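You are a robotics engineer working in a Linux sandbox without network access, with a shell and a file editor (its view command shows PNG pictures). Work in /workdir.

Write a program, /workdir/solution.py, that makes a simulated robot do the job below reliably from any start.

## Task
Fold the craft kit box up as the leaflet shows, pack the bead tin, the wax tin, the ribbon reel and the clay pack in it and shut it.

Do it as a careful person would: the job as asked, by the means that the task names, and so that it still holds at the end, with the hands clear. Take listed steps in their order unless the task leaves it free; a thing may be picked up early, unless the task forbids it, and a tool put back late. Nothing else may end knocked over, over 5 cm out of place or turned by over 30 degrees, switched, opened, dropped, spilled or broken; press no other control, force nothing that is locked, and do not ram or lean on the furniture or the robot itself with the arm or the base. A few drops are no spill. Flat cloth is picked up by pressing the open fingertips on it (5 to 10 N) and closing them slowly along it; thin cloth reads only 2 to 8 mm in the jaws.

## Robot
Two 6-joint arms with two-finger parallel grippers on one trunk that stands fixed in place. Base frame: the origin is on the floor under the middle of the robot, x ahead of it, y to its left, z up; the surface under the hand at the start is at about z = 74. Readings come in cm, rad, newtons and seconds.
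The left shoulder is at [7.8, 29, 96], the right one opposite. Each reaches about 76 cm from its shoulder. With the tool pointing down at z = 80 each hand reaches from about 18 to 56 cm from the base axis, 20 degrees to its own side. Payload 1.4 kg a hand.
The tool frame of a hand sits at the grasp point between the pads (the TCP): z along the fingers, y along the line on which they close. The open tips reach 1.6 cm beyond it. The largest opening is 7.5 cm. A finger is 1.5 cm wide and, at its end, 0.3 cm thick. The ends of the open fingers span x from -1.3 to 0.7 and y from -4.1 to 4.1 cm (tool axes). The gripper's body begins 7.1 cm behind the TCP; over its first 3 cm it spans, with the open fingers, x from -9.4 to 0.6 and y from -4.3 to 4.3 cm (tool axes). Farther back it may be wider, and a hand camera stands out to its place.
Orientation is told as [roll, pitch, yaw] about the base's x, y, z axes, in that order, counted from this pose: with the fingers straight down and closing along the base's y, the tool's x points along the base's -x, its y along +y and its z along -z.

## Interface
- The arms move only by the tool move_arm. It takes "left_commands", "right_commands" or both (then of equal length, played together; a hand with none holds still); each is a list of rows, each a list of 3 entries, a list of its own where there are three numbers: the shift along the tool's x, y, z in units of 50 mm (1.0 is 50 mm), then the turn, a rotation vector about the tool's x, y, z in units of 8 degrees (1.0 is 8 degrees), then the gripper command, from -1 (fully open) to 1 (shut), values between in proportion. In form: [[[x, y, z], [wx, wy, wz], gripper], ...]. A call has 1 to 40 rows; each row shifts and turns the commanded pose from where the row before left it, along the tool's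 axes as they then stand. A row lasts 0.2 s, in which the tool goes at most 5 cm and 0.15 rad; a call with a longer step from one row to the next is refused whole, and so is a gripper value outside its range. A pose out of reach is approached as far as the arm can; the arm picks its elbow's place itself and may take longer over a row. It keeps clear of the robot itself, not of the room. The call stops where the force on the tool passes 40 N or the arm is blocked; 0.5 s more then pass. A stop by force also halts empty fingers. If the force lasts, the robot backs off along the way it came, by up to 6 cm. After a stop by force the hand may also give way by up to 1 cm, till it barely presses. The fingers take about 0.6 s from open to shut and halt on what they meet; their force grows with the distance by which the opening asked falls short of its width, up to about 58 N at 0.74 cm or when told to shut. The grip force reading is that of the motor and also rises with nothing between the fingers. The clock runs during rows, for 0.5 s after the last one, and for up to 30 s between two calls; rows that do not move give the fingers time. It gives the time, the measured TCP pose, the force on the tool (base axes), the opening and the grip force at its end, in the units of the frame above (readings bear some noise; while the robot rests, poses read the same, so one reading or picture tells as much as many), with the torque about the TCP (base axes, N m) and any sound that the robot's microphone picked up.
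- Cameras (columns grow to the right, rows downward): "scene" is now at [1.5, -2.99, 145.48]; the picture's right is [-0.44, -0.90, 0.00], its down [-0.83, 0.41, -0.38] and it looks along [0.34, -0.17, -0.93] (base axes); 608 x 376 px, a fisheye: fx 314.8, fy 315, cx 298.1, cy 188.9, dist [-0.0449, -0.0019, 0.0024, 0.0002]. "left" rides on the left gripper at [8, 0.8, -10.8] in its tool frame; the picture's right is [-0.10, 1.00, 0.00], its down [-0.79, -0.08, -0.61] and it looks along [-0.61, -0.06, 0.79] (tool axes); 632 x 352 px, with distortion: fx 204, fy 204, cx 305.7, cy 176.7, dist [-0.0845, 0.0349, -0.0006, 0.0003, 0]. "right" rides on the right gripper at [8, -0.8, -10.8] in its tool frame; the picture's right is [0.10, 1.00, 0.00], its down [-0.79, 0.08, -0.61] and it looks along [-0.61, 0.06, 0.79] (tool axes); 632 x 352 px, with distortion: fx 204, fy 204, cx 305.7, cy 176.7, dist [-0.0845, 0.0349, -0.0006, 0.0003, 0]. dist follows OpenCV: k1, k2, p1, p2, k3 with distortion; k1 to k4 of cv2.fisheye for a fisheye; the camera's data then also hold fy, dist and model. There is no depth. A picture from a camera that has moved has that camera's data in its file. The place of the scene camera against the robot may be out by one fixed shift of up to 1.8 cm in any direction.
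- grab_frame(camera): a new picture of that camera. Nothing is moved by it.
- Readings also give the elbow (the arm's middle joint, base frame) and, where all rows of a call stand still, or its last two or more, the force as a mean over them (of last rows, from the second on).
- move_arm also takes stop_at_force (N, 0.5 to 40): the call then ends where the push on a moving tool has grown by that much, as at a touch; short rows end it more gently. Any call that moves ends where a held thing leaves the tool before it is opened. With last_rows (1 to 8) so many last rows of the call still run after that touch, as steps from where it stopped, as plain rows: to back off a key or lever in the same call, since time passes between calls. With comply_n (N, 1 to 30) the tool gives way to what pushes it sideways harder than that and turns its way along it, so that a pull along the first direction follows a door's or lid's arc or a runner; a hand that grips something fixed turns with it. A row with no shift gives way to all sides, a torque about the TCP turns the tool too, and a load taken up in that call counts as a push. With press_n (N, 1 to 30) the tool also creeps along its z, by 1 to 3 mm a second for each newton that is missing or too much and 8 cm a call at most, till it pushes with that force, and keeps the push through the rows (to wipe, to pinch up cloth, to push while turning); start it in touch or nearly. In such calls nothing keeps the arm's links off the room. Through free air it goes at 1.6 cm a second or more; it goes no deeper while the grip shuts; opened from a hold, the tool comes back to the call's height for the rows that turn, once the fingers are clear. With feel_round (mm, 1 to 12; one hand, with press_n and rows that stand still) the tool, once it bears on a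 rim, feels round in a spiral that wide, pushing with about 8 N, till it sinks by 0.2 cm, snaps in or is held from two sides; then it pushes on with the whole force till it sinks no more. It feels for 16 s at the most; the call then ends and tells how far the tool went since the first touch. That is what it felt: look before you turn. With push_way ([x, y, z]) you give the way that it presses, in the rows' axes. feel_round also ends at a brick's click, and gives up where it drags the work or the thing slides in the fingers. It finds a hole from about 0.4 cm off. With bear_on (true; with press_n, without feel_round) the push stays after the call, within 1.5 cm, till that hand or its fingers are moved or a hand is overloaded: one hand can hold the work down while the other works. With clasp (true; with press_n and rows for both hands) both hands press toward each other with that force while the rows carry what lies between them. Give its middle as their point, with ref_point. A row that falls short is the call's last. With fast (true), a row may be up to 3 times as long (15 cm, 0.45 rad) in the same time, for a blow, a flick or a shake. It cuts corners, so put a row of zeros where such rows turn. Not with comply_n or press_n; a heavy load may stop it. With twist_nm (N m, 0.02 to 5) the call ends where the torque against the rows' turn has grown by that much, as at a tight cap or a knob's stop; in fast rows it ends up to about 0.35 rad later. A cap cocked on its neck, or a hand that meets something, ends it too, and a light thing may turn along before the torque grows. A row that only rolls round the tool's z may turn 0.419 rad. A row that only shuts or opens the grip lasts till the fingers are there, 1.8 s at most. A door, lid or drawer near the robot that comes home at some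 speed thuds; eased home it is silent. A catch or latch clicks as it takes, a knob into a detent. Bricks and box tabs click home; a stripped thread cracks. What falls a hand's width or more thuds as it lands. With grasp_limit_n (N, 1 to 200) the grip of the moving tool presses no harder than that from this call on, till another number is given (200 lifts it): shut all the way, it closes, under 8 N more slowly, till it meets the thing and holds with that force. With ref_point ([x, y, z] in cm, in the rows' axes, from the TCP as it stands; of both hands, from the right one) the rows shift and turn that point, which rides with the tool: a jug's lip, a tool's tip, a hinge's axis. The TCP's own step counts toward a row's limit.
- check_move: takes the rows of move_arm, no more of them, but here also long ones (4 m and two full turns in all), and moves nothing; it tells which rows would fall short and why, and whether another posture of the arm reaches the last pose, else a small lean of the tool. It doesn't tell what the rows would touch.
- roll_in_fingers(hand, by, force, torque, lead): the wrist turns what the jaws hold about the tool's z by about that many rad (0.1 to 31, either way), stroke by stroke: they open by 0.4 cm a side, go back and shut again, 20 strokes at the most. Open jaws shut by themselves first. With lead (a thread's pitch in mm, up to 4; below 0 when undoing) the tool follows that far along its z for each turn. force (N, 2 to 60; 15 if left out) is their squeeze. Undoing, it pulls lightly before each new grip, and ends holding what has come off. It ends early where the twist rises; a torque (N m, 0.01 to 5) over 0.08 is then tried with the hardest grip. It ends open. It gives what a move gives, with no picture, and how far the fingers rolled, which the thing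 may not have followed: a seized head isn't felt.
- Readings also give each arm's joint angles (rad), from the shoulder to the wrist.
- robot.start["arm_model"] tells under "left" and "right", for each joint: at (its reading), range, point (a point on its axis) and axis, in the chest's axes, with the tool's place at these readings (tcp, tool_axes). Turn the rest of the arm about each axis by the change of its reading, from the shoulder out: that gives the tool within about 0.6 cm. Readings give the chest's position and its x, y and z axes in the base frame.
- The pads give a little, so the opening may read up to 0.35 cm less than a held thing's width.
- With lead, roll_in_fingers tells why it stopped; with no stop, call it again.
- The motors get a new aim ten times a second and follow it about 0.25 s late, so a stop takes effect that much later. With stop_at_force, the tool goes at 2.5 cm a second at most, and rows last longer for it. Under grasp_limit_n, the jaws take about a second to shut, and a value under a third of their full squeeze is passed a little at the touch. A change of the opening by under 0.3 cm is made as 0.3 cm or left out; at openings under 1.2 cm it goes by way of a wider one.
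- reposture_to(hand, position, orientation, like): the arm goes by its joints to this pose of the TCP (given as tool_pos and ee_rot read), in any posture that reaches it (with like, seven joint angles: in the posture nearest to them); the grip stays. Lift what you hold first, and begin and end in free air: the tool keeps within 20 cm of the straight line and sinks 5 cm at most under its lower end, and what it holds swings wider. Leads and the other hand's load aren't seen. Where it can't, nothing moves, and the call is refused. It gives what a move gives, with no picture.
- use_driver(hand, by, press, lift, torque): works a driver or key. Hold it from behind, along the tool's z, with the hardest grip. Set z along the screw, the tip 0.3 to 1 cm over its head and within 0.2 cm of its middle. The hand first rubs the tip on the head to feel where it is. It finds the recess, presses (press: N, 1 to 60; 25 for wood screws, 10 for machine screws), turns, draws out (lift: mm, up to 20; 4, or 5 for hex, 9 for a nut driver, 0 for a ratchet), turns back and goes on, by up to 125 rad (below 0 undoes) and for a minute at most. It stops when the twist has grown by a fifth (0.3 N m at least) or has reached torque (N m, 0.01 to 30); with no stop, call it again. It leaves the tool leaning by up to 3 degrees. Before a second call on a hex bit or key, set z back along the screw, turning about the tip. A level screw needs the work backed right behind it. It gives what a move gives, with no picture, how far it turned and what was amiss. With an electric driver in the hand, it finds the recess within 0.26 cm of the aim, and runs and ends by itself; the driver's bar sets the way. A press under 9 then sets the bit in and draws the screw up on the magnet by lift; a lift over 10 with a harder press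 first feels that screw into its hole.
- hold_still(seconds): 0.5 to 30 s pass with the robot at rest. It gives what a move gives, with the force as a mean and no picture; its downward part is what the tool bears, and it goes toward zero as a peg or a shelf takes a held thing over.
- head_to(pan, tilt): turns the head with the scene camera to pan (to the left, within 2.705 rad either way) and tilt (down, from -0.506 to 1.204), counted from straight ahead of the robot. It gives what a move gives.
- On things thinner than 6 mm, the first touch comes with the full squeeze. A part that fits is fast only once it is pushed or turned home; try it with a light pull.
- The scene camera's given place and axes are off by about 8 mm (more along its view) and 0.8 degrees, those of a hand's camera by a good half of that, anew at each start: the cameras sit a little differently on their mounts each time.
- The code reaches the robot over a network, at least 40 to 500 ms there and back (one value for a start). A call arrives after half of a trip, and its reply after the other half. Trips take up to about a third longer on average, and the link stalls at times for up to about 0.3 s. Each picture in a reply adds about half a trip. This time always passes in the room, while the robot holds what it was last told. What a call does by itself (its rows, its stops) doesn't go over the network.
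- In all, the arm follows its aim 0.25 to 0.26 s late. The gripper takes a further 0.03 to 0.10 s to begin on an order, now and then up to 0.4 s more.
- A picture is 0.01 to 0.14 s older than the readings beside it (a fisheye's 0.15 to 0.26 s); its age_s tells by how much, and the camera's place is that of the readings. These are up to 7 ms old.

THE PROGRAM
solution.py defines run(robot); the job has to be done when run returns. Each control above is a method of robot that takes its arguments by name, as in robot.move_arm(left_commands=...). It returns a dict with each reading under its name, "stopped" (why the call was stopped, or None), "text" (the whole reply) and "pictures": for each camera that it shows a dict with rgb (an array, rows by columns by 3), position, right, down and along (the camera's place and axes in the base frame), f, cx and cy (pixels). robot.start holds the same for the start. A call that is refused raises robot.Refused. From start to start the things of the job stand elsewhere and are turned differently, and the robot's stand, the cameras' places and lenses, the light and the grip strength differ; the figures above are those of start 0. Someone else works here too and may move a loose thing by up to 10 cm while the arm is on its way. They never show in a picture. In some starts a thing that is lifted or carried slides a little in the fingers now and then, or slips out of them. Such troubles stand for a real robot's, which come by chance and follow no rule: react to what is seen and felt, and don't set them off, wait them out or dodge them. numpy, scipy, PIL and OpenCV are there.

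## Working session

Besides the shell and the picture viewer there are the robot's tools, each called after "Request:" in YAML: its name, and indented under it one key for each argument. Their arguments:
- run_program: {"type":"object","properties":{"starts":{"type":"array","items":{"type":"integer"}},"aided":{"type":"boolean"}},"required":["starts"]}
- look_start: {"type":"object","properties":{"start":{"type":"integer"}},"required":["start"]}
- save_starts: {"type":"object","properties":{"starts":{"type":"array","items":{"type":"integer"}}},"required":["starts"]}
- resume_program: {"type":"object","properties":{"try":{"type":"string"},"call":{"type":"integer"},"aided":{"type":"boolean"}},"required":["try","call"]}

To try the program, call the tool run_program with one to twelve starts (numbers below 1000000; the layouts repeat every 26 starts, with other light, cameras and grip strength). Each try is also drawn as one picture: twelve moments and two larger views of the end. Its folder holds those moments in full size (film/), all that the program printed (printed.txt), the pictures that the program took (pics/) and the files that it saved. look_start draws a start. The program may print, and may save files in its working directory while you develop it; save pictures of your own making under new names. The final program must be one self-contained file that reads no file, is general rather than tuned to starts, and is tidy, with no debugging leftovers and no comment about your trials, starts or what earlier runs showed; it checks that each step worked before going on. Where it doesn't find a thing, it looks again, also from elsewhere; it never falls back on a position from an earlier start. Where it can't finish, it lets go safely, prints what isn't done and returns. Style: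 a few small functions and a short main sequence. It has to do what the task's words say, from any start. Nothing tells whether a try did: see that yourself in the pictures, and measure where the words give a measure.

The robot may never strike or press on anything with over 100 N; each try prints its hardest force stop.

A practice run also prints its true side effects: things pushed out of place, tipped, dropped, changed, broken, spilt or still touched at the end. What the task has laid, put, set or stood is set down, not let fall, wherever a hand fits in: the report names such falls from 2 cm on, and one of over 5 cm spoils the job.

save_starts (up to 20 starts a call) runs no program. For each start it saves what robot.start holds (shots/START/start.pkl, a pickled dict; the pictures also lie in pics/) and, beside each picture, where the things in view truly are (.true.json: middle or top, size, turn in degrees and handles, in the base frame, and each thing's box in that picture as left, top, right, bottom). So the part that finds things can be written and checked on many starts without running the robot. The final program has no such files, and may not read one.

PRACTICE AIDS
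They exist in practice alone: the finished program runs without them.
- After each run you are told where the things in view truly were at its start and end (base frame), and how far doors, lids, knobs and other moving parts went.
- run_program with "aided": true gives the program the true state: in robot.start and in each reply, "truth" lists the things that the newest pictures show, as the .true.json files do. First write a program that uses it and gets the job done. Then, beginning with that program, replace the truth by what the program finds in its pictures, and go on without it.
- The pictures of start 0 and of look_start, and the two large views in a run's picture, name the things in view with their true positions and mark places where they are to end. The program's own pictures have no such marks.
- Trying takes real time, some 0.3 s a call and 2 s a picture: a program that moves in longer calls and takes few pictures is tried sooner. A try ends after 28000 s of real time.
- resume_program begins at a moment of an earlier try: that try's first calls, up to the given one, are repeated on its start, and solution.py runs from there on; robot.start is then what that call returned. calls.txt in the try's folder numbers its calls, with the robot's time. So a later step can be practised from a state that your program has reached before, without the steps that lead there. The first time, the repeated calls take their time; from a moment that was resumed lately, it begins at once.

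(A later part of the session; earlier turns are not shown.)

```bash
cd /workdir; cat dev/p3_vision.py
```

```text
# ---------------------------------------------------------------- seeing

FINGER_ENDS = np.array([[0.68, -3.93, 1.6], [0.68, 3.93, 1.6]])
UNKNOWNS = ['x', 'y', 'yaw', 'tilt', *PANELS]
CAMERAS = {name: slice(len(UNKNOWNS) + 9 * i, len(UNKNOWNS) + 9 * i + 9) for i, name in enumerate(('scene', 'left', 'right'))}


class View:
    """A picture, the axes about which its camera may be turned amiss, and the balls of the arms that hide things in it."""

    def __init__(self, camera, picture, pivots, axes, balls):
        self.camera, self.picture, self.pivots, self.turns, self.balls = camera, picture, pivots, axes, balls
        self.rgb = picture['rgb'].astype(np.float32)
        logs = np.log(cv2.GaussianBlur(self.rgb, (0, 0), 0.7) + 25)
        pink = logs[..., 0] + logs[..., 2] - 2 * logs[..., 1]
        black, white = (cv2.morphologyEx(mask.astype(np.uint8), cv2.MORPH_OPEN, np.ones((4, 4)))
                        for mask in ((self.rgb.max(-1) < 75) & (pink < 0.15), self.rgb.min(-1) > 243))
        self.maps = np.dstack([np.clip(pink, -0.2, 0.4), logs.mean(-1), 1 - cv2.dilate(black, np.ones((5, 5))), 1 - white]).astype(np.float32)
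        self.correct(np.zeros(9))

    def correct(self, error):
        """Sets the camera's pose from its errors: six turns in degrees and a shift."""
        self.eye, self.axes = self.picture['position'], np.array([self.picture[k] for k in ('right', 'down', 'along')]).T
        for pivot, R in zip(self.pivots[::-1], Rotation.from_rotvec(self.turns * np.radians(error[:6, None])).as_matrix()[::-1]):
            self.eye, self.axes = pivot + R @ (self.eye - pivot), R @ self.axes
        self.eye = self.eye + error[6:]
        return self

    def pixels(self, points):
        x, y, z = np.moveaxis((points - self.eye) @ self.axes, -1, 0)
        r, k = np.hypot(x, y) + 1e-9, self.picture['dist']
        if self.picture['model'] == 'radial':
            a = np.minimum(r / np.maximum(z, 1e-3), 3)
            bent = a * (1 + a * a * (k[0] + a * a * k[1]))
        else:
            a = np.arctan2(r, z)
            bent = a * np.polyval([*k[::-1], 1], a * a)
        return np.stack([self.picture['f'] * bent * x / r + self.picture['cx'], self.picture['fy'] * bent * y / r + self.picture['cy']], -1)

    def sample(self, points, maps):
        return cv2.remap(maps, self.pixels(points).astype(np.float32), None, cv2.INTER_LINEAR)

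    def clear(self, points):
        """Which points neither an arm nor the arms' mount hides."""
        rays, far = unit(points - self.eye), np.linalg.norm(points - self.eye, axis=-1)
        ahead = np.clip(rays @ (self.balls - self.eye).T, 0, far[:, None])
        gaps = np.linalg.norm(self.eye + ahead[..., None] * rays[:, None] - self.balls, axis=-1)
        radii = np.tile(RADII, 2) + 0.4
        behind = self.eye[0] + rays[:, 0] * (MOUNT[1] - self.eye[2]) / np.minimum(rays[:, 2], -1e-3) < MOUNT[0]
        return (gaps > radii)[:, np.linalg.norm(self.balls - self.eye, axis=-1) > 7.5].all(1) & ~(behind & (self.eye[2] > MOUNT[1]))

    def unhidden(self, *things, margin=1.2):
        """1 in the pixels that show neither an arm nor one of these sets of points."""
        mask = np.ones(self.rgb.shape[:2], np.float32)
        sizes = self.picture['f'] * (np.tile(RADII, 2) + margin) / np.linalg.norm(self.balls - self.eye, axis=-1)
        for (x, y), size in zip(self.pixels(self.balls).astype(int).tolist(), sizes):
            if size < 65:
                cv2.circle(mask, (x, y), int(size), 0, -1)
        for points in things:
            cv2.fillConvexPoly(mask, cv2.convexHull(self.pixels(points).astype(np.int32)), 0)
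        return mask

    def pinkness(self, white=0.0):
        """Above 0 on the card, below 0 on bright things of other colours, 0 where the picture tells nothing."""
        pink, lit, tinted = (self.maps[..., i] for i in (0, 2, 3))
        return np.tanh((pink - float(np.median(pink[lit * tinted > 0])) - 0.1) / 0.1) * lit * tinted + white * (1 - tinted)


def finger_ends(view, p, R):
    """The pixels of the ends of the open fingers, where both stand out against a bright ground."""
    found = []
    for x, y in np.round(view.pixels(p + FINGER_ENDS @ R.T)).astype(int):
        patch = cv2.resize(view.rgb[y - 22:y + 30, x - 24:x + 24, 0], None, fx=4, fy=4, interpolation=cv2.INTER_CUBIC)
        dark, bright = np.percentile(patch[-30:], 10), np.percentile(patch[:100], 30)
        _, labels, stats, _ = cv2.connectedComponentsWithStats((patch < 0.55 * dark + 0.45 * bright).astype(np.uint8))
        if bright < dark + 40 or len(stats) < 2:
            return None
        rows, columns = np.nonzero(labels == 1 + stats[1:, 4].argmax())
        top = rows < rows.min() + 8
        if rows.min() < 16 or np.ptp(columns[top]) > 32:
            return None
        found.append(vec(x - 24, y - 22) + (vec(columns[top].mean(), rows.min()) - 1.5) / 4)
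    return np.array(found)


def locate(layers, inside, outside, ranges, steps, allowed=lambda poses: True):
    """The x, y and yaw within the ranges at which a pattern stands out most, and by how much.

    layers are (view, map) pairs; the maps are to be high at the points inside and low at those outside."""
    points = np.vstack([inside, outside])
    weights = np.concatenate([np.full(len(inside), 1 / len(inside)), np.full(len(outside), -1 / len(outside))])

    def score(poses):
        placed = points @ turn(2, -poses[:, 2]) + np.pad(poses[:, None, :2], ((0, 0), (0, 0), (0, 1)))
        return sum(view.sample(placed, image) for view, image in layers) @ weights * allowed(poses)

    poses = np.array(list(product(*(np.arange(low, high + 1e-6, step) for (low, high), step in zip(ranges, steps)))))
    around = np.array(list(product((-1, 0, 1), repeat=3))) * np.multiply(steps, np.ptp(ranges, axis=1) > 0)
    for shrink in (2, 4, 8, 16, 32):
        scores = np.concatenate([score(part) for part in np.array_split(poses, len(poses) // 2000 + 1)])
        best = poses[np.argsort(-scores)[:12]]
        poses = np.unique((best[:, None] + around / shrink).reshape(-1, 3), axis=0)
    return best[0], scores.max()


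def first_hits(frames, eye, rays):
    """The panel that each ray meets first (or -1), and how far off."""
    depth = np.full((len(PANELS), len(rays)), np.inf)
    for n, (R, t, (_, _, _, outline)) in enumerate(zip(*frames, PANELS.values())):
        start, way = (eye - t) @ R, rays @ R
        far = (np.sign(start[2]) * CARD / 2 - start[2]) / (way[:, 2] + 1e-9)
        corners = np.array(outline)
        edges, to = np.roll(corners, -1, 0) - corners, (start[:2] + far[:, None] * way[:, :2])[:, None] - corners
        sides = edges[:, 0] * to[..., 1] - edges[:, 1] * to[..., 0]
        depth[n] = np.where(((sides > 0).all(1) | (sides < 0).all(1)) & (far > 0), far, np.inf)
    return np.where(np.isfinite(depth.min(0)), depth.argmin(0), -1), depth.min(0)


def seen_edges(frames, view):
    """The edge points in view: place, a pixel's step out of the panel, panel, and whether the background lies beyond."""
    points, along, panel = EDGES
    R, t = frames[0][panel], frames[1][panel]
    normal = R[..., 2] * np.sign(np.sum((view.eye - t) * R[..., 2], -1))[:, None]
    outward = apply(R, points - MIDDLES[panel])
    points = apply(R, points) + t + normal * CARD / 2
    ray, far = unit(points - view.eye), np.linalg.norm(points - view.eye, axis=-1)
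    out = unit(np.cross(ray, apply(R, along)))
    out *= np.sign(np.sum(out * outward, -1))[:, None]
    inner, _ = first_hits(frames, view.eye, unit(points - 0.06 * out - view.eye))
    outer, beyond = first_hits(frames, view.eye, unit(points + 0.45 * out - view.eye))
    flush = (np.abs(np.sum(frames[0][outer][..., 2] * normal, -1)) > 0.93) & (beyond < far + 1.2)
    keep = (inner == panel) & ((outer < 0) | ~flush & (beyond > far - 0.6)) & view.clear(points)
    return points[keep], out[keep] * far[keep, None] / view.picture['f'], panel[keep], outer[keep] < 0


def edge_offsets(view, points, out, rim, scale):
    """How many pixels farther out the picture shows each edge, how sure and how sharp that is, and whether it can tell."""
    reach = int(2 * scale.max()) + 1
    offsets = np.arange(-reach - 1, reach + 2.0)
    profile = np.moveaxis(view.sample(points[:, None] + out[:, None] * np.arange(-reach - 1, reach + 4.0)[:, None], view.maps), -1, 0)
    (pink, light, lit), tinted = profile[:3, :, :-2], profile[3, :, 4:]
    usual = np.interp(light[:, 1:-1], (5.25, 5.55), (0.2, 0.08))
    fade, shade = np.tanh(np.maximum(pink[:, :-2] - pink[:, 2:], 0) / usual), np.abs(light[:, :-2] - light[:, 2:])
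    strength = np.where(rim[:, None], fade, 0.5 * np.tanh(fade + 3 * shade))
    known, offsets = lit[:, :-2] * lit[:, 2:] * tinted, offsets[1:-1]
    weights = strength ** 2 * known * np.exp(-0.5 * (offsets / scale[:, None]) ** 2)
    total = weights.sum(1) + 1e-6
    miss = weights @ offsets / total
    return miss, total / (total + 0.1), np.sum(weights * (offsets - miss[:, None]) ** 2, 1) / total, known[:, reach]


Fit = namedtuple('Fit', 'support share box errors doubt')


def fit(start, errors, doubt, view):
    """Moves the box, its creases and the camera onto the picture's edges, each as far as the doubt about it allows."""
    box, change, prior, own = start, np.zeros(len(doubt)), np.linalg.inv(doubt), CAMERAS[view.camera]
    least = np.full(len(doubt), -np.inf)
    least[3:len(UNKNOWNS)] = [-(30 if 'ear' in name else 2) - angle for name, angle in {'tilt': start.tilt, **start.angles}.items()]
    for narrowing in (1.6, 1.6, 1.1, 0.8, 0.55, 0.4, 0.28, 0.2, 0.12, 0.06, 0):
        R, t = frames = box.frames()
        points, out, panel, rim = seen_edges(frames, view.correct((errors + change)[own]))
        if len(points) < 10:
            return Fit(0, 0, start, errors, doubt)
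        pull = out / np.sum(out ** 2, -1)[:, None]
        spin = lambda axis, about: np.radians(np.sum(np.cross(axis, points[:, None] - about) * pull[:, None], -1))
        J = np.zeros((len(points), len(doubt)))
        J[:, :len(UNKNOWNS)] = np.hstack([pull[:, :2], spin(Z, vec(box.x, box.y, 0)),
                                          spin(box.R[:, 1], box.world(vec(7.65, 0, 0))) * ~MOVED_BY[panel, list(PANELS).index('back'), None],
                                          spin(apply(R, HINGES[:, 1]), apply(R, HINGES[:, 0]) + t) * MOVED_BY[panel]])
        J[:, own] = -np.hstack([spin(view.turns, view.pivots), pull])
        scale = np.clip(narrowing * np.sqrt(np.sum(J @ doubt * J, 1)), 1.5, 24)
        miss, sure, blur, known = edge_offsets(view, points, out, rim, scale)
        weight = trust = sure * np.where(rim, 1, np.clip((10 - scale) / 6, 0, 1)) / (2 + blur + 0.3 * scale ** 2) / 2
        for _ in range(3):
            H = J.T @ (J * weight[:, None]) + prior
            step = np.linalg.solve(H, J.T @ (weight * miss) - prior @ change)
            weight = trust / (1 + ((miss - J @ step) / (0.5 * scale + 0.5)) ** 2)
        change = np.maximum(change + step, least)
        box = start.changed(dict(zip(UNKNOWNS, change)))
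    pixels = view.pixels(points)
    crowd = np.exp(-np.sum((pixels[:, None] - pixels) ** 2, -1) / 18).sum(1)
    support = known / crowd @ (sure - np.where(rim, 0.45, 0.3)) - 0.25 * change @ prior @ change
    return Fit(support, known @ (sure > 0.5) / max(known.sum(), 30), box, errors + change, np.linalg.inv(H))


class Sight:
    """What is believed of the box and of the errors of the arms and the cameras, with the doubt about it all."""

    def __init__(self, rig):
        self.rig, self.box, self.guesses, self.fingers = rig, Box(0, 0, 0), ({},), {'left': [], 'right': []}
        joints = [0.8, 1.1, 1.1, 1.8, 1.6, 3, 0.3, 0.3, 0.3]
        self.doubt = np.diag(np.square([0.1] * len(UNKNOWNS) + [0.8, 0.8, 0.8, 0.01, 0.01, 0.01, 1, 1, 1] + joints * 2))
        self.errors = np.zeros(len(self.doubt))

    def view(self, camera):
        picture = self.rig.picture(camera)
        balls = np.vstack([arm.balls()[0] for arm in self.rig.arms])
        if camera == 'scene':
            view = View(camera, picture, np.tile(picture['position'], (6, 1)), np.tile(np.eye(3), (2, 1)), balls)
        else:
            arm = getattr(self.rig, camera)
            view = View(camera, picture, *forward(arm.side, inverse(arm.side, *arm.reading()))[2:], balls)
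            self.remount(view, arm)
        return view.correct(self.errors[CAMERAS[camera]])

    def remount(self, view, arm):
        """Shifts a hand camera on its mount so that it sees the fingers' ends where they are."""
        (p, R), seen = arm.reading(), self.fingers[arm.name]
        ends = finger_ends(view, p, R) if arm.width() > OPEN - 0.06 else None
        if ends is not None:
            seen.append(ends)
        if seen:
            shift = least_squares(lambda m: (view.pixels(p + (FINGER_ENDS - m) @ R.T) - np.median(seen, 0)).ravel(), np.zeros(3)).x
            view.picture = {**view.picture, 'position': view.picture['position'] + R @ shift}

    def expect(self, box=None, guesses=({},), place=0.0, **doubts):
        """Sets what the next look starts from: guesses at the angles, and more doubt about the place (cm) and the named angles."""
        doubts = {'x': place, 'y': place, 'yaw': 4 * place, **doubts}
        self.box, self.guesses = box or self.box, guesses
        self.doubt = self.doubt + np.diag(np.square([doubts.get(name, 0) for name in UNKNOWNS] + [0] * 27))

    def follow(self, box, views):
        """Fits a guess to one view after the other: the support for it, the views that agree, and the belief that results."""
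        support, seen, errors, doubt = 0, 0, self.errors, self.doubt
        for view in views:
            drift = np.zeros(len(doubt))
            drift[CAMERAS[view.camera]] = (view.camera != 'scene') * vec(0.03, 0.03, 0.03, 0.2, 0.2, 0.2, 0.12, 0.12, 0.12)
            found = fit(box, errors, doubt + np.diag(drift ** 2), view)
            support += found.support
            if found.share > 0.55:
                seen, (box, errors, doubt) = seen + 1, found[2:]
        return support, seen, (box, errors, doubt)

    def update(self, views):
        """Takes the guess that the views support most, the whole scene first if the place is in doubt; tells whether the box was seen."""
        views = sorted(views, key=lambda view: (view.camera == 'scene') != (self.doubt[0, 0] > 1))
        _, seen, belief = max((self.follow(self.box.folded(**guess), views) for guess in self.guesses), key=lambda option: option[0])
        if seen:
            (box, self.errors, self.doubt), self.guesses = belief, ({},)
            self.box = box.folded(tilt=0) if box.tilt < box.angles['back'] + 8 else box.folded(back=0)
        for arm in self.rig.arms:
            error = self.errors[CAMERAS[arm.name]]
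            arm.offsets, arm.shift = np.radians(error[:6]), error[6:]
        for view in views:
            view.correct(self.errors[CAMERAS[view.camera]])
        return seen > 0

    def search(self, scene, *views):
        """Looks for the box, folded as it is believed to be, all over the table."""
        shape = self.box.moved()
        points, out, _, rim = seen_edges(shape.frames(), Overhead(scene.picture))
        points, out = points[rim][::4], unit(out[rim][::4])
        (x, y, yaw), _ = locate([(scene, scene.pinkness())], np.vstack([points - 1.2 * out, points - 3.5 * out]), points + 1.5 * out,
                                [(18, 62), (-10, 38), (-120, 130)], (2, 2, 10))
        self.expect(shape.moved(x, y, yaw), self.guesses, place=1)
        return self.update([scene, *views])


class Overhead:
    """A view from far above."""

    def __init__(self, picture):
        self.eye, self.picture, self.clear = vec(0, 0, 900), picture, lambda points: True
```

```bash
cd /workdir; cat dev/p4_planning.py
```

```text
# ---------------------------------------------------------------- the room and the planner

# How far each point of the box's rim may lie beyond the table's edge.
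OVERHANG = 2.5 + np.maximum(-7.65 - EDGES[0][::SPARSE, 0], 0)


def square(half, z):
    return np.array([(s * half, t * half, z) for s, t in ((1, 1), (1, -1), (-1, -1), (-1, 1))])


def put(place, points):
    return points @ turn(2, place[2]).T + vec(*place[:2], 0)


def within(place, points):
    return (points - vec(*place[:2], TABLE)) @ turn(2, place[2])


def find_tray(view, ranges=((25, 75), (-42, 20), (0, 89))):
    """The tray is a dark square with the bright table all round it."""
    ring = lambda half: np.array([a + (b - a) * t for a, b in zip(square(half, TABLE + 0.5), np.roll(square(half, TABLE + 0.5), 1, 0))
                                  for t in np.arange(0, 1, 0.2)])
    light = view.maps[..., 1]
    dark = np.clip(float(np.percentile(light, 70)) - 0.25 - light, -0.25, 0.25) * view.unhidden()
    place, contrast = locate([(view, dark)], ring(9.3), ring(11.7), ranges, (1.5, 1.5, 9))
    return place if contrast > 0.22 else None


def find_leaflet(views, blank):
    """The leaflet leans back and bears rows of pink drawings."""
    face = lambda spots: np.array([(0.45 * up - 9.65, left, TABLE + 0.89 * up) for left, up in spots])
    drawings = [*product((-15.6, -5.2, 5.2, 15.6), (14.5, 23)), *product((-12, -9, 9, 12), (4, 7))]
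    paper = [*product((-20.3, -10.4, 0, 10.4, 20.3), (14.5, 23)), *product((-19, -4, 0, 4, 19), (3, 8)), *product((-15.6, -5.2, 5.2, 15.6), (10.2, 19))]
    layers = [(view, np.maximum(view.pinkness(white=-1), -0.5) * view.unhidden(blank.rim())) for view in views]
    beside = lambda poses: (np.abs((blank.rim()[::2] - poses[:, None]) @ turn(2, poses[:, 2]))[..., :2] > (8, 19.5)).any(-1).all(-1)
    place, contrast = locate(layers, face(drawings), face(paper), [(5, 70), (40, 70), (-30, 70)], (2, 2, 5), beside)
    return place if contrast > 0.3 else None


def find_table(view, blank):
    """How far the bright table is seen to go from the blank towards the robot."""
    points = blank.origin + turn(2, np.arange(100, 281, 5))[:, None, :, 0] * np.arange(8, 40, 0.5)[:, None]
    light, seen = view.sample(points, view.maps[..., 1]), view.clear(points.reshape(-1, 3)).reshape(len(points), -1)
    bright = (light > np.percentile(light[seen], 50) - 0.33) & seen
    return points[np.arange(len(points)), np.maximum(np.cumprod(bright, 1).sum(1) - 4, 0)]


class Room:
    """What the hands and the box have to keep clear of, and the part of the table that is sure to be there."""

    def __init__(self, tray, leaflet, table):
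        self.tray, self.leaflet, self.heap = tray, leaflet, 2.2
        corners = put(tray, square(10.5, 0))
        known = np.vstack([corners, put(leaflet, square(1, 0) * (9.6, 21, 0)), table])
        hull = ConvexHull(np.vstack([known, known + turn(2, leaflet[2]) @ vec(20, 0, 0)])[:, :2])
        self.table, self.wall = hull.equations, min(corners[:, 1].min() - 3, -39)

    def clearance(self, points, tray=True):
        """How far points are from where they must not be."""
        x, y, z = np.moveaxis(points, -1, 0)
        mount = np.hypot(np.maximum(x - MOUNT[0], 0), np.maximum(np.abs(z - MOUNT[1] + 2) - 2, 0)) - 3
        a, b, c = np.moveaxis(within(self.leaflet, points), -1, 0)
        leaflet = np.max([0.89 * (-9.65 - a) + 0.45 * c, a - 11, np.abs(b) - 21, c - 26.5], 0) - 2.5
        a, b, c = np.moveaxis(np.abs(within(self.tray, points)), -1, 0)
        supplies = np.max([a - 10.5, b - 10.5, c - self.heap], 0) - 1
        return np.min([mount, leaflet, y - self.wall] + [supplies] * tray, 0)

    def strain(self, rim):
        """How badly a box with this rim is placed: too near to something, or far over the table's edge."""
        beyond = (rim[..., :2] @ self.table[:, :2].T + self.table[:, 2]).max(-1)
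        return np.maximum(-self.clearance(rim).min(-1), 0) + np.where(rim[..., 2] < TABLE + 1, beyond - OVERHANG, 0).max(-1, initial=0)


def carried(way, box, goal):
    return way._replace(at=goal.world(box.local(way.at)), R=goal.R @ box.R.T @ way.R, force=goal.R @ box.R.T @ way.force)


class Plan(namedtuple('Plan', 'cost arm ways notes balls')):
    """One hand's ways for a box at the origin."""

    def at(self, box):
        return [carried(way, Box(0, 0, 0), Box(box.x, box.y, box.yaw)) for way in self.ways]

    def crowded(self, balls=None):
        """The plan made dearer for coming near to the other arm, which has these balls or else is at home."""
        other = self.arm.rig.other(self.arm)
        balls = arm_balls(other.side, other.solve(other.home), OPEN) if balls is None else balls
        return self._replace(cost=self.cost + 15 * max(2.5 - apart(self.balls, balls), 0))


def cheapest(plans):
    return min(plans, key=lambda plan: plan.cost)


class Moves:
    """The alternatives for one hand's part in a step: (cost, ways, notes) for a box at the origin.

    avoid tells how far points are from what the hand must not touch; abreast ways are played along with the other hand's."""

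    def __init__(self, options, avoid=None, tray=True, sides=(1, -1), abreast=False):
        costs, self.ways, self.notes = zip(*options)
        self.at, self.R, self.off, self.width, self.force = (np.array([[way[i] for way in ways] for ways in self.ways]) for i in range(5))
        balls = hand_balls(self.at - apply(self.R, self.off), self.R, self.width)
        low = (balls[..., 2] - HAND[:, 3] - TABLE)[..., HAND[:, 3] > 0.9].min((1, 2))
        self.costs, self.tray, self.sides, self.abreast = costs + 15 * np.maximum(1.5 - low, 0), tray, sides, abreast
        if avoid:
            self.costs += 30 * np.maximum(0.5 - (avoid(balls) - HAND[:, 3]).min((1, 2)), 0)

    def shun(self, plan):
        """Makes the alternatives dearer that turn the hand much as this one does."""
        self.costs += 12 * (np.sum(self.R[:, 1] * plan.ways[1].R, (1, 2)) > 2.2)

    def reach(self, arm, places, ways=slice(None)):
        """The joint angles and aims for each place of the box and each alternative, and the cost with the joints' ranges."""
        R, shift = turn(2, places[:, 2])[:, None, None], places[:, None, None] * (1, 1, 0)
        at, R, off, force = apply(R, self.at[:, ways]) + shift, R @ self.R[:, ways], self.off[:, ways], apply(R, self.force[:, ways])
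        q, aim = loaded(arm.side, at, R, off, force) if self.force.any() else [inverse(arm.side, at - apply(R, off), R)] * 2
        spare, stretched = np.minimum(slack(q), slack(aim)).min(2), np.maximum(0.85 - q[..., 2].min(2), 0)
        return q, aim, self.costs + 200 * np.maximum(0.2 - spare, 0) + 50 * stretched + 1000 * ((spare < 0.02) | (arm.side not in self.sides))

    def estimate(self, arm, places):
        """Roughly the least cost at each of many places, going only by how the shoulder sees the box."""
        x, y = (places[:, :2] - (6, 30 * arm.side)).T
        seen, index = np.unique(np.round([np.hypot(x, y) / 3, (places[:, 2] - np.degrees(np.arctan2(y, x))) / 15]), axis=1, return_inverse=True)
        ahead = np.stack([6 + 3 * seen[0], np.full_like(seen[0], 30 * arm.side), 15 * seen[1]], -1)
        return np.concatenate([self.reach(arm, part, slice(1, None, 2))[2].min(1) for part in np.array_split(ahead, 8) if len(part)])[index.ravel()]

    def plans(self, arm, boxes, room, count=6):
        """The best few for an arm in this room, if the box is at any of these places."""
        q, aim, costs = self.reach(arm, np.array([(box.x, box.y, box.yaw) for box in boxes]))
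        likely = np.argsort(costs.max(0))[:10 * count]
        balls = arm_balls(arm.side, np.concatenate([aim, q])[:, likely], self.width[likely])
        lead = np.linalg.norm(balls[:len(boxes), ..., FINGER_BALL, :] - balls[len(boxes):, ..., FINGER_BALL, :], axis=-1).max((0, 2))
        costs = costs.max(0)[likely] + 20 * np.maximum((RADII - room.clearance(balls, self.tray)).max((0, 2, 3)), 0) + 10 * np.maximum(lead - LEAD, 0)
        return [Plan(costs[i], arm, self.ways[likely[i]], self.notes[likely[i]], balls[:, i]) for i in np.argsort(costs)[:count]]

    def best(self, arms, boxes, room):
        return cheapest(plan.crowded() for arm in arms for plan in self.plans(arm, boxes, room))


def share_out(rig, room, box, parts, helper=None):
    """The cheapest plans for one hand's parts of a step, after that for the other hand's help if any, and their cost."""
    options = []
    for arm in rig.arms:
        ranked = [part.plans(arm, [box], room) for part in parts]
        for aid in helper.plans(rig.other(arm), [box], room) if helper else [None]:
            beside = aid and (aid.balls if helper.abreast else aid.balls[:, -1:])
            plans = [aid] * bool(aid) + [cheapest(plan.crowded(beside) for plan in choice) for choice in ranked]
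            options.append((sum(plan.cost for plan in plans), plans))
    return min(options, key=lambda option: option[0])


def blend(a, b, t):
    return a.moved(a.x + (b.x - a.x) * t, a.y + (b.y - a.y) * t, a.yaw + (b.yaw - a.yaw) * t)


def upright(box):
    return [s for s, side in SIDES.items() if box.angles[side] > 60]


def places(room, box, shapes=()):
    """Places to which the box could be slid, and what that costs; shapes are what it is to be folded into there."""
    turns = np.arange(-100, 101, 10) if upright(box) else np.zeros(1)
    grid = np.array(list(product(np.arange(19, 59, 3.0), np.arange(-9, 34, 3.0), box.yaw + turns)))
    now = vec(box.x, box.y, box.yaw)
    costs = np.linalg.norm((grid - now) * (0.25, 0.25, 0.08), axis=1)
    costs += 6 + 99 * (costs < 0.6)
    for t, shape in [(1, box), (0.3, box), (0.6, box)] + [(1, shape) for shape in shapes]:
        there = now + (grid - now) * t
        strain = room.strain(shape.moved().rim() @ turn(2, -there[:, 2]) + there[:, None] * (1, 1, 0))
        costs += 20 * np.maximum(strain - (t < 1) * room.strain(box.rim()), 0)
        grid, costs = grid[costs < 60], costs[costs < 60]
    return grid, costs


def pose(pitch=0, roll=0, yaw=0, heading=0):
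    """The turn of a tool that points down, is spun by yaw, then rolled and pitched forward along a heading."""
    return turn(2, heading) @ turn(1, -pitch) @ turn(0, roll) @ turn(2, yaw)


def lifted(way, z):
    return way._replace(at=vec(*way.at[:2], max(way.at[2], TABLE + z)), force=np.zeros(3))


def wall_grip(box, s, u, pitch, flip, roll, push, then):
    """Ways from above a side wall to a pinch on it, on to where the box may then be taken, and to pushing it down."""
    R, leaning = turn(0, -s * roll) @ pose(pitch, yaw=flip), box.folded(**{SIDES[s]: 90 - roll})
    top, at = box.on(SIDES[s], u, s * 13.45), leaning.on(SIDES[s], u, s * 10.95)
    return [box.way(top + 3.5 * R[:, 2], R, 4), box.way(top - R[:, 2], R, 4), box.way(at, R, 3),
            *(there.way(at, R, 0) for there in (box, *then)), box.way(at, R, 0, (0, 0, -push))]


def wall_grips(box, sides, spots=(-2, 2), rolls=(5,), push=0, then=(), shapes=()):
    """The hand keeps clear of the rest of the box, also of these shapes that it is folded into meanwhile."""
    options = [(abs(pitch) / 10 + abs(roll - 5) / 5, wall_grip(box, s, u, pitch, flip, roll, push, then), (s, 87 - roll))
               for s, u, flip, pitch, roll in product(sides, spots, (0, 180), range(-45, 46, 15), rolls)]
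    panels = [panel for panel in PANELS if 'side' not in panel and ('ear' not in panel or box.angles[panel] > 30)]
    return Moves(options, lambda balls: np.hstack([box.distance(balls[:, :4], panels)] + [shape.distance(balls[:, -1:], panels) - 0.8 for shape in shapes]))


def handles(box):
    """Ways to get hold of the box in order to slide it: pinching a side that stands, or else pressing on the flat blank."""
    if upright(box):
        return wall_grips(box, upright(box))
    return Moves([(pitch / 10, [box.way(vec(u, 0, z), pose(pitch, heading=heading), 6, (0, 0, -push)) for z, push in ((8, 0), (1.2, 0), (0.3, 9))], None)
                  for u, heading, pitch in product((-2.5, 2.5, 18), range(-180, 180, 20), (0, 15, 30))])


class Job:
    """The robot with what it knows of the box and the room."""

    def __init__(self, robot):
        self.rig = Rig(robot)
        self.sight, self.room, self.overfolds = Sight(self.rig), None, Counter()

    @property
    def box(self):
        return self.sight.box

    def survey(self):
        """Finds the blank, the tray and the leaflet."""
        self.rig.call('head_to', pan=0.8, tilt=1.0)
        views = [self.sight.view('left'), self.sight.view('scene')]
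        for pan, out in ((0.15, 28), (0.3, 22), (0.0, 31)):
            for arm in self.rig.arms:
                arm.anchor()
                arm.go(lifted(arm.way, 20), arm.home._replace(at=vec(29, out * arm.side, TABLE + 24)), step=3)
            self.rig.call('head_to', pan=pan, tilt=1.1)
            scene = self.sight.view('scene')
            views.append(self.sight.view('left'))
            if self.sight.search(scene, views[-1]) and (tray := find_tray(scene)) is not None:
                views = [view.correct(self.sight.errors[CAMERAS[view.camera]]) for view in views + [scene]]
                if (leaflet := find_leaflet(views, self.box)) is not None:
                    self.room = Room(tray, leaflet, find_table(scene, self.box))
                    return
        raise Failed('the blank, the tray or the leaflet was not found')

    def look(self, *arms, scene=True):
        """Brings the belief up to date; where no camera finds the box as expected, looks for it all over the table."""
        hands = [self.sight.view(arm.name) for arm in arms or self.busy()]
        whole = [self.sight.view('scene')] if scene else []
        if not self.sight.update(hands + whole) and not self.sight.search(*whole or [self.sight.view('scene')], *hands):
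            raise Halted('the box is not seen')

    def busy(self):
        return [arm for arm in self.rig.arms if np.linalg.norm(arm.way.at - arm.home.at) > 2]

    def withdraw(self):
        """Lets go and takes the hands up and away; if they are in each other's way, to the side first."""
        for aside in (0, 3, 5, 8):
            for arm in self.busy():
                arm.anchor()
            for arm in self.busy():
                with suppress(Halted):
                    arm.grip(max(arm.width(), 4))
                    arm.go(lifted(arm.way._replace(at=arm.way.at + vec(0, aside * arm.side, 0)), 12), step=2)
            for arm in self.busy():
                with suppress(Halted):
                    self.park(arm)

    def complete(self, what, done, work, tries):
        """Works and looks till the box is as it should be."""
        for _ in range(tries):
            try:
                if self.sight.guesses != ({},):
                    self.look()
                if done():
                    return
                work()
                self.look()
            except Halted:
                self.withdraw()
                self.sight.expect(guesses=(*self.sight.guesses, {}), place=1.5)
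        if not done():
            raise Failed(what)

    def travel(self, arm, goal, step=4.5, berth=1.2):
        """Takes a hand to a way by its joints, as low over the box and the room as is safe."""
        other = self.rig.other(arm)
        fixed = other.balls()[:, None]

        def route(z, back):
            stops = [arm.here(goal), lifted(arm.here(goal), z), lifted(goal, z), goal]
            if back:
                stops.insert(2, goal._replace(at=vec(30, 20 * arm.side, TABLE + z), R=pose(10, heading=-20 * arm.side) @ DOWN))
            q = np.clip([arm.solve(way) for way in stops], LOW + 0.02, HIGH - 0.02)
            return np.vstack([np.linspace(a, b, int(np.abs(b - a).max() / 0.1) + 2)[1:] for a, b in zip(q, q[1:])])

        def risk(q):
            balls = arm_balls(arm.side, q, max(goal.width, arm.way.width)) + arm.shift
            near = np.maximum(RADII - np.minimum(self.room.clearance(balls), self.box.distance(balls) - berth), 0).max(1)
            return near.sum() + max(2.5 - apart(balls, fixed), 0) * 10 + 0.03 * len(q)

        q = min((route(z, back) for z in (0, 9, 13, 18, 24) for back in (False, True)[:1 + (z > 9)]), key=risk)
        p, R = forward(arm.side, q)[:2]
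        arm.go(*(goal._replace(at=p[i] + arm.shift + R[i] @ goal.off, R=R[i]) for i in range(len(q))), step=step)

    def park(self, arm):
        if arm in self.busy():
            self.travel(arm, arm.home._replace(width=arm.way.width))

    def approach(self, plan, alone=True, berth=1.2):
        """Brings a hand to its plan's first way and looks at the box from there; gives the ways for where the box is."""
        if alone:
            self.park(self.rig.other(plan.arm))
        for _ in range(3):
            before = self.box
            self.travel(plan.arm, plan.at(before)[0], berth=berth)
            self.sight.expect(place=0.15)
            self.look(plan.arm, scene=False)
            if np.abs(self.box.rim() - before.rim()).max() < 2.5:
                break
        return plan.at(self.box)

    def take(self, plan):
        """Gets hold of the box; a side that is pinched comes to stand as the jaws do."""
        *ways, last = self.approach(plan)
        plan.arm.go(*ways[:4], step=1.5, still=2 * (last.width == 0), grasp_limit_n=200)
        if last.width == 0:
            s, angle = plan.notes
            if self.box.angles['front'] < 80:
                self.sight.expect(self.box.folded(**{SIDES[s]: angle}), **{SIDES[s]: 5})
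            if plan.arm.width() > 1.5:
                raise Halted('the pinch has missed')
        if last.force.any():
            plan.arm.go(last)

    def let_go(self, arm):
        free = arm.way._replace(force=np.zeros(3))
        opened = free._replace(width=max(free.width, 3))
        arm.go(free, opened, opened, opened, opened._replace(at=free.at - 6 * free.R[:, 2]), step=1.5)

    def slide(self, plan, goal):
        self.take(plan)
        start, held = self.box, plan.arm.way
        drag = 0.5 * np.linalg.norm(held.force) * unit(goal.origin - start.origin)
        self.sight.expect(goal, place=1.5)
        plan.arm.go(*(carried(held, start, blend(start, goal, t))._replace(force=held.force + drag) for t in np.linspace(0, 1, 7)), step=1.3)
        self.let_go(plan.arm)
        self.look()

    def better_place(self, least, parts, helper, shapes):
        """A grip and a place to slide the box to, such that the slide and the step together cost less than this."""
        box, grips, move = self.box, handles(self.box.moved()), None
        grid, costs = places(self.room, box, shapes)
        hopes = costs + np.min([sum(part.estimate(arm, grid) for part in parts) + (helper.estimate(self.rig.other(arm), grid) if helper else 0)
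                                for arm in self.rig.arms], 0) if len(grid) else costs
        for _ in range(50):
            if not len(grid) or hopes.min() > least - 2:
                break
            i = hopes.argmin()
            goal = box.moved(*grid[i])
            cost = costs[i] + share_out(self.rig, self.room, goal, parts, helper)[0]
            if cost < least:
                grip = grips.best(self.rig.arms, [box, blend(box, goal, 0.5), goal], self.room)
                cost += grip.cost / 2
                if cost < least:
                    least, move = cost, (grip, goal)
            hopes += 0.5 * np.clip(cost - hopes[i], 0, 40) * np.exp(-np.sum(((grid - grid[i]) / (5, 5, 15)) ** 2, 1))
            hopes[i] = np.inf
        return move

    def arrange(self, *parts, helper=None, shapes=(), content=8):
        """Slides the box to where these parts of a step are done best, if that is worth while; gives their plans."""
        floor = sum(part.costs.min() for part in parts + (helper,) * bool(helper))
        for attempt in range(4):
            box = self.box
            cost, plans = share_out(self.rig, self.room, box, parts, helper)
            cost += 20 * max([self.room.strain(shape.moved(box.x, box.y, box.yaw).rim()) for shape in shapes], default=0)
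            if attempt == 3 or cost < floor + content + 8 * attempt or not (move := self.better_place(cost - 8 * attempt, parts, helper, shapes)):
                break
            self.slide(*move)
        if cost > 120:
            raise Failed('no place was found where the hands can reach the box')
        return plans
```

```bash
cd /workdir; cat dev/p5_1flaps.py dev/p5_2ears.py dev/p5_3front.py dev/p5_4back.py
```

```text
# ---------------------------------------------------------------- flaps: the sides, the lid's wings and its tuck

# The middle of each flap's crease, the heading from there to its free edge, and its length.
FLAPS = {'left side': ((0, 8.65), 90, 4.8), 'right side': ((0, -8.65), -90, 4.8),
         'left wing': ((21.3, 8.2), 90, 3.9), 'right wing': ((21.3, -8.2), -90, 3.9), 'tuck': ((26.75, 0), 0, 4.05)}
PRESS = 24


class Pincer:
    """Open jaws across a crease: the inner finger pins the card, the outer one works the flap."""

    def __init__(self, box, flap, shift, flip, slant):
        (u, v), heading, self.length = FLAPS[flap]
        self.box, self.flap, self.flip, self.slant, self.axes = box.folded(tilt=0), flap, flip, slant, turn(2, heading)
        self.crease = vec(u, v, 0) + shift * self.axes[:, 1]

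    def way(self, behind, z, tilt, width, press=0.0, pull=0.0):
        """The inner finger is so far behind the crease, and the hand is tilted so that the outer finger rises."""
        R = self.axes @ turn(1, -tilt) @ turn(2, 90 * self.flip) @ turn(1, -self.slant)
        return self.box.way(self.crease + self.axes @ vec(-behind, 0, z), R, width, self.axes @ vec(-pull, 0, -press), finger(width, self.flip))

    def descent(self, behind, tilt, slope=None):
        """Ways down onto the card; a lid that stands up at this slope is taken down round its crease."""
        slope = 0 if 'side' in self.flap else self.box.angles['back'] if slope is None else slope
        ways = [(self.way(behind, z, tilt, OPEN), share * slope) for z, share in ((7 - slope / 12, 1), (1.3, 1), (1.3, 0.5), (1.3, 0))]
        return [way._replace(at=self.box.folded(tilt=-angle).world(self.box.local(way.at))) for way, angle in ways]

    def behind(self, arm):
        return (self.crease - self.box.local(arm.point(finger(arm.width(), self.flip)))) @ self.axes[:, 0]

    def narrowest(self, behind, tilt):
        """The tuck holds the lid shut by its spring, so it must not be folded much beyond a right angle."""
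        return (self.flap == 'tuck') * ((behind - 0.7) * np.cos(np.radians(tilt)) + 4 * np.sin(np.radians(tilt)))


def pincers(box, flap):
    options = []
    for notes in product((0, -2, 2, -4, 4)[:3 if 'wing' in flap else 5], (1, -1), range(-20, 41, 10)):
        pincer, near = Pincer(box, flap, *notes), 6.5 - FLAPS[flap][2]
        ways = [pincer.descent(near, -2)[0], pincer.way(near, 0.3, -2, OPEN, PRESS), pincer.way(near, 0.3, 40, 6, PRESS, 3),
                pincer.way(4.8, 0.3, 38, 2, PRESS)]
        options.append((abs(notes[0]) + abs(notes[2] - 5) * 0.3, ways, notes))
    standing = [panel for panel in WALLS if 'side' not in flap and panel not in (flap, 'lid', 'back') and box.angles[panel] > 30]
    return Moves(options, standing and (lambda balls: box.folded(back=0, tilt=max(box.tilt, box.angles['back'])).distance(balls[:, 1:], standing)))


def catch(arm, pincer, angle, squeeze=16, top=40, gap=1.0, pull=4):
    """Squeezes the edge of a low flap towards its crease and tilts the hand, so that the flap comes up with it."""
    way, length, a = pincer.way, pincer.length, np.radians(angle)
    behind = min(OPEN - gap - length * np.cos(a), length + 0.3)
    arm.go(*pincer.descent(behind, -2.3), way(behind, 0.3, -2.3, OPEN, PRESS), step=1.3, grasp_limit_n=200)
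    arm.go(arm.way._replace(width=OPEN - gap - 1.6), step=9, still=3, grasp_limit_n=squeeze)
    behind, reach, ways = pincer.behind(arm), np.clip(arm.width() - length * np.cos(a), 0.5, 5), []
    for tilt in np.linspace(0, top, 5)[1:]:
        t, least = np.radians(tilt), pincer.narrowest(behind, tilt)
        width = max(reach * np.cos(t) + np.sqrt(max(length ** 2 - (length * np.sin(a) + reach * np.sin(t)) ** 2, 0)), least)
        ways.append(way(behind, 0.3, tilt, width, PRESS, pull)._replace(width=max(width - 1.2, least)))
    arm.go(*ways, step=0.5)
    least = pincer.narrowest(behind, 35)
    arm.go(way(behind, 0.3, 35, max(least, 1.8), PRESS, pull)._replace(width=least), step=0.6, still=3)
    release(arm, pincer, behind, PRESS / 2)


def overfold(arm, pincer):
    """Folds a standing flap far over, since it springs back by two fifths; a wing is laid right down."""
    way, behind, flat = pincer.way, 4.9, 'wing' in pincer.flap
    press = 20 if flat else PRESS
    arm.go(*pincer.descent(behind, 15), way(behind, 0.3, 16, OPEN, press), step=1.3, grasp_limit_n=200 if flat else 18)
    if flat:
        level = way(behind, 0.3, 0, 2.5, press)
        arm.go(way(behind, 0.3, 28, 5.5, press), way(behind, 0.3, 28, 3.6, press), way(behind, 0.3, 20, 2.6, press),
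               level._replace(at=level.at + level.R @ (TIP - level.off), off=TIP), way(behind, 0.3, 25, 2.6, 0.7 * press), step=0.5)
    else:
        arm.go(way(behind, 0.3, 35, 5, press), way(behind, 0.3, 35, 2.5, press)._replace(width=0), step=0.6, still=3)
    release(arm, pincer, behind, 0.7 * press)


def release(arm, pincer, behind, press):
    """Lets a flap spring back slowly; let go at once, it would swing past its rest."""
    way, width = pincer.way, max(arm.width(), 2.6)
    arm.go(way(behind, 0.3, 28, width, press), step=1.5, grasp_limit_n=200)
    arm.go(*(way(behind, 0.3, tilt, max(wider, width), press) for tilt, wider in ((28, 4.6), (22, 6), (20, OPEN))), step=0.3)
    arm.go(way(behind, 1, 20, OPEN), *pincer.descent(behind, 10, 30)[2::-1], step=2)


def rests(box):
    """Once its back is creased, the box rests either on its base or on its lid."""
    slope = box.tilt + box.angles['back']
    return [{}] if slope < 15 else [dict(tilt=0, back=slope), dict(tilt=slope, back=0)]


def raise_flap(job, flap, least):
    """Folds a flap up till it stays at this angle."""
    def work():
        plan, = job.arrange(pincers(job.box.moved(), flap))
        job.approach(plan)
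        pincer, angle = Pincer(job.box, flap, *plan.notes), job.box.angles[flap]
        guesses = [{**rest, flap: a} for rest in rests(job.box) for a in range(0, 100, 15)]
        job.sight.expect(guesses=guesses, place=0.5, tilt=3 * ('side' not in flap), back=3 * ('side' not in flap), **{flap: 9})
        if angle < 50:
            catch(plan.arm, pincer, max(angle, 0))
        else:
            overfold(plan.arm, pincer)
            job.overfolds[flap] += 1

    job.complete(f'the {flap} is not up', lambda: job.box.angles[flap] >= least - 4 * job.overfolds[flap], work, 12)


def raise_flaps(job, flaps, least):
    for flap in sorted(flaps, key=lambda flap: share_out(job.rig, job.room, job.box, [pincers(job.box.moved(), flap)])[0]):
        raise_flap(job, flap, least)


# ---------------------------------------------------------------- the ears

# Each ear with its side (1 left) and its end of the box (1 back).
EARS = {'left front ear': (1, -1), 'left back ear': (1, 1), 'right back ear': (-1, 1), 'right front ear': (-1, -1)}


def leant(towards, degrees):
    return Rotation.from_rotvec(np.cross(Z, towards) * np.radians(degrees)).as_matrix()


@lru_cache
def ear_sweeps(s, e):
    """The shut fingers push an ear round by its foot; pushed higher up, it would tip its wall in and jam."""
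    angles = np.radians([0, 25, 50, 75, 100, 125])
    outward = np.array([(e * np.sin(a), s * np.cos(a), 0) for a in angles])
    path = [vec(e * (7.32 + 4 * np.cos(a)), s * (8.9 - 3.2 * np.sin(a)), 1.7 + 0.8 * np.sin(min(a, 1.57))) for a in angles] + 0.6 * outward
    start, blade = path[0] + 2.8 * outward[0], np.array(list(product((-0.8, 3.6), (-1.25, 1.25), [3.6])))
    spots = [(start + 6 * Z, 0, 0), (start, 0, 0), *zip(path, range(6), (0, 3, 4, 4, 4, 3)), (path[3], 3, 0), (path[2], 2, 0), (path[2] + 6 * Z, 2, 0)]
    options = []
    for leans in ((0, 0), (15, 0), (30, 0), (15, 15), (30, 15), (30, 30)):
        leaning = np.array([leant(n, lean) for n, lean in zip(outward, np.interp(angles, (0.9, 1.8), leans))])
        for spin, (pitch, heading) in product(range(0, 360, 30), [(0, 0), *product((15, 30), range(0, 360, 60))]):
            R = leaning @ pose(pitch, yaw=spin - heading, heading=heading)
            ahead = np.maximum(-np.einsum('aij,bj,ai->ab', R, blade, outward).min(1), 0)
            if (cost := ahead @ (18, 18, 12, 3, 1, 8) + 0.1 * (sum(leans) + pitch)) < 30:
                options.append((cost, [Box(0, 0, 0).way(at, R[i], 0, -push * outward[i]) for at, i, push in spots], (spin, pitch, heading, leans)))
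    return Moves(options)


@lru_cache
def ear_presses(s, e):
    """The open jaws slide along the side wall and shut the ear against it, so that it springs back to a right angle."""
    outline = np.array([(x, 0, h) for h in np.arange(0, 5, 0.25) for x in (-1, 1 + h)])
    steps = [(-4, 3.6, 6.4, 8), (-4, 3.6, 6.4, 1.7), (0, 3.6, 6.4, 1.6), (2.4, 3.3, 5.6, 1.5), (3.6, 2.4, 3.4, 1.5), (4.5, 1.5, 1.9, 1.5),
             (5, 1.35, 1.5, 1.5), (3, 3, 4.6, 1.5), (-1, 3.6, 6, 1.5), (-2, 3.6, 6, 8)]
    options = []
    for flip, pitch in product((0, 180), range(-40, 41, 10)):
        edge = outline @ pose(pitch, yaw=flip).T
        lead = (-e * edge[edge[:, 2] < 3.1, 0]).max()
        options.append((4 * lead, [Box(0, 0, 0).way(vec(e * (7.32 - along + lead), s * (8.8 - inside + width / 2), z), pose(pitch, yaw=flip), width)
                                   for along, inside, width, z in steps], (flip, pitch)))
    return Moves(options)


def push_ear(job, ear, plan, guesses):
    ways = job.approach(plan, alone=False)
    job.sight.expect(guesses=[{ear: a} for a in guesses], place=0.4, **{ear: 9, SIDES[EARS[ear][0]]: 3})
    plan.arm.go(*ways[:7], still=2 * (ways[0].width > 0), grasp_limit_n=200)
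    plan.arm.go(*ways[7:])
    job.look(plan.arm)


def ear_parts(box, ear):
    s, e = EARS[ear]
    return [ear_sweeps(s, e)] * bool(box.angles[ear] <= 45) + [ear_presses(s, e)], wall_grips(box.moved(), [-s], (-3, 0, 3), (5, 20), push=12)


def fold_ear(job, ear):
    def work():
        parts, grips = ear_parts(job.box, ear)
        hold, *plans = job.arrange(*parts, helper=grips)
        job.take(hold)
        if job.box.angles[ear] <= 45:
            push_ear(job, ear, plans[0], range(-10, 90, 15))
        if job.box.angles[ear] > 45:
            push_ear(job, ear, plans[-1], range(40, 110, 15))
            job.overfolds[ear] += 1
        else:
            parts[0].shun(plans[0])
        job.let_go(hold.arm)
        job.sight.expect(place=0.4, **{SIDES[hold.notes[0]]: 3})

    job.complete(f'the {ear} is not folded in', lambda: job.box.angles[ear] >= 84 - 4 * job.overfolds[ear], work, 6)


def fold_ears(job):
    ears = [ear for ear in EARS if job.box.angles[ear] < 84 - 4 * job.overfolds[ear] or not job.overfolds[ear]]
    while ears:
        ears.sort(key=lambda ear: -share_out(job.rig, job.room, job.box, *ear_parts(job.box, ear))[0])
        fold_ear(job, ears.pop())


# ---------------------------------------------------------------- the front: wall, top and inner wall

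TILT = 18
CHAIN = 'front', 'top', 'inner'
# The box's tilt, the three creases, where the finger bears on the inner wall, the share of the hand's lean, its opening, its push and lift.
ROLL = [(18, -3, 5, 4, 17.7, 1, 0, 1.5, 1), (18, 12, 5, 4, 17.7, 1, 0, 1.5, 1.2), (18, 28, 5, 4, 17.7, 1, 0, 1.5, 1),
        (14, 44, 5, 4, 17.7, 1, 0, 1.5, 0.5), (9, 58, 5, 4, 17.7, 1, 0, 1.5, 0), (0, 75, 8, 5, 16.2, 1, 0, 2, 0),
        (0, 91, 10, 8, 16.4, 1, 0, 3, 0), (0, 91, 30, 8, 16.4, 1, 0, 4, 0), (0, 91, 50, 8, 16.4, 1, 3, 4, 0),
        (0, 91, 70, 8, 16.4, 1, 4.8, 4, 0), (0, 91, 88, 8, 16.4, 0.8, 4.8, 4, 0), (0, 91, 92, 28, 16.4, 0.5, 4.2, 5, 0),
        (0, 91, 92, 50, 16.3, 0.3, 3.4, 5, 0)]


class Roller:
    """Jaws across the front: one finger lifts the three panels by their edge and rolls them over the ears."""

    def __init__(self, box, flip, v, slant, lean):
        self.box, self.flip, self.v, self.slant, self.lean = box, flip, v, slant, lean
        self.now = np.array([box.angles[panel] for panel in CHAIN])

    def hand(self, lean):
        return turn(1, -lean) @ turn(0, self.slant) @ turn(2, 90 * self.flip)

    def bearing(self, tilt, front, top, inner, r, share, width, push, lift):
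        angles = np.maximum((front, top, inner), self.now - 4)
        shape = self.box.folded(tilt, **dict(zip(CHAIN, angles)))
        off = vec(-0.6, -0.8 * self.flip, -0.5) if r > 17 else finger(width, -self.flip)
        return shape.way(shape.on('inner', -r, self.v, -CARD / 2), self.hand(share * self.lean + tilt), width,
                         shape.frame('inner')[0] @ vec(lift, 0, push), off)

    def raising(self):
        """The box's tilts and the hand's ways while the front comes up."""
        front, top, _ = self.now
        if top > 35:
            shapes = [self.box.folded(front=front + (91 - front) * t) for t in (-0.3, -0.3, 0.3, 0.7, 1)]
            ways = [shape.way(shape.on('front', -11.3, self.v, -CARD / 2), self.hand(lean), OPEN, (push, 0, 0), finger(OPEN, self.flip))
                    for shape, lean, push in zip(shapes, (48, 48, 42, 36, 30), (0, 0, 2, 3, 3))]
            return [0] * 3, [lifted(ways[0], 9)] + ways[1:]
        rows = ROLL[:6] if front < 25 else [(0, a, 0, 0, *ROLL[4][4:]) for a in np.linspace(front, max(front, 62), 3)] + ROLL[5:6]
        ways = [self.bearing(*row) for row in rows]
        start = ways[0]._replace(at=ways[0].at + self.box.R @ vec(-2.8, 0, -0.3), force=np.zeros(3))
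        return [row[0] for row in rows], [start._replace(at=start.at + 6 * Z), start] + ways

    def rolling(self):
        return [self.bearing(*row) for row in ROLL[10 if self.now[1] > 35 else 6:]]

    def astride(self, lean, width, z=1.8, push=0):
        return self.box.way(vec(-7.8 + width / 2, self.v, z), self.hand(lean), width, (0, 0, -push))


def rollers(box):
    options = []
    for flip, v, slant, lean in product((1, -1), (0, -3, 3), range(-30, 41, 10), (30, 20)):
        roller = Roller(box, flip, v, slant, lean)
        ways = roller.raising()[1] + roller.rolling() + [roller.astride(-4, 1)]
        options.append((abs(v) + (30 - lean) / 2 + abs(slant - 15 * flip) / 5, ways, (flip, v, slant, lean)))
    return Moves(options)


def roll_over(rig, holder, worker, roller):
    """One hand tips the box's front up, so that the other gets under the edge, and then holds the box down."""
    grip, (tilts, ways), extra = holder.way._replace(force=np.zeros(3)), roller.raising(), np.zeros(3)
    held = [carried(grip, roller.box, roller.box.folded(tilt)) for tilt in tilts]
    holder.go(grip, held[0])
    worker.go(*ways[:2])
    rig.play({holder: held, worker: ways[2:]}, step=0.7)
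    holder.go(grip._replace(force=-18 * Z))
    for way in roller.rolling():
        worker.go(way._replace(force=way.force + 0.7 * extra))
        worker.insist()
        extra = worker.way.force - way.force


def lock(arm, roller):
    """Squeezes the double wall and rocks it, till the tabs ride over the floor and click into their slots."""
    arm.go(roller.astride(6, 3.4, 1.2), roller.astride(6, 2.2, 1.2))
    for lean in (12, 15, 18):
        arm.go(roller.astride(6, 1.8)._replace(width=0), still=2, grasp_limit_n=200)
        arm.go(roller.astride(lean, 1.5)._replace(width=0), step=0.5)
        arm.go(roller.astride(-4, 1.1, push=4)._replace(width=0), step=0.5)
        if arm.width() < 1.05:
            break


def right_side_wall(job, s, arm):
    """Pinches a side upright, where the crease's friction then keeps it, so that its ears stand level."""
    plan = wall_grips(job.box.moved(), [s], (-3, 0, 3), (-4,)).best([arm], [job.box], job.room)
    if plan.cost < 100:
        job.take(plan)
        job.let_go(arm)


def fold_front(job):
    def work():
        if job.box.angles['front'] < 25:
            fold_ears(job)
        shape = job.box.moved()
        passed = [shape.folded(front=91, top=top, inner=8) for top in (10, 30, 50, 70)]
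        hold, roll = job.arrange(rollers(shape), helper=wall_grips(shape, SIDES, (2, 3.5, 5), (0,), 18, [shape.folded(TILT)], passed))
        right_side_wall(job, -hold.notes[0], roll.arm)
        job.take(hold)
        job.approach(roll, alone=False)
        roller = Roller(job.box, *roll.notes)
        guesses = [dict(zip(CHAIN, angles)) for angles in ((0, 0, 0), (25, 5, 5), (50, 20, 5), (52, 57, 36), (90, 80, 100))]
        job.sight.expect(guesses=guesses, place=1, front=8, top=10, inner=10)
        roll_over(job.rig, hold.arm, roll.arm, roller)
        lock(roll.arm, roller)
        job.let_go(roll.arm)
        job.let_go(hold.arm)

    job.complete('the front wall is not locked', lambda: job.box.angles['front'] > 80, work, 5)


# ---------------------------------------------------------------- the back

def tip(job, tilts, outcomes):
    """Pinches a side and tips the box about the crease of its back wall, while the lid stays on the table."""
    shape = job.box.moved()
    plan, = job.arrange(wall_grips(shape, SIDES, (-3, 0, 3), (0,), then=[shape.folded(tilt, back=0) for tilt in tilts]))
    job.take(plan)
    box, grip = job.box, plan.arm.way
    job.sight.expect(guesses=outcomes, place=1.2, tilt=6, back=6)
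    plan.arm.go(*(carried(grip, box, box.folded(tilt))._replace(force=-3 * Z) for tilt in tilts))
    job.let_go(plan.arm)


def crease_back(job):
    outcomes = [dict(tilt=0, back=0), dict(tilt=0, back=32), dict(tilt=34, back=0)]
    job.complete('the back wall is not creased', lambda: job.box.tilt + job.box.angles['back'] > 20,
                 lambda: tip(job, (10, 20, 30, 45, 60, 75, 88, 64, 40), outcomes), 4)


def set_down(job):
    job.complete('the box is not on its base', lambda: job.box.tilt < 8, lambda: tip(job, (20, 10, 0), rests(job.box)[::-1]), 4)
```

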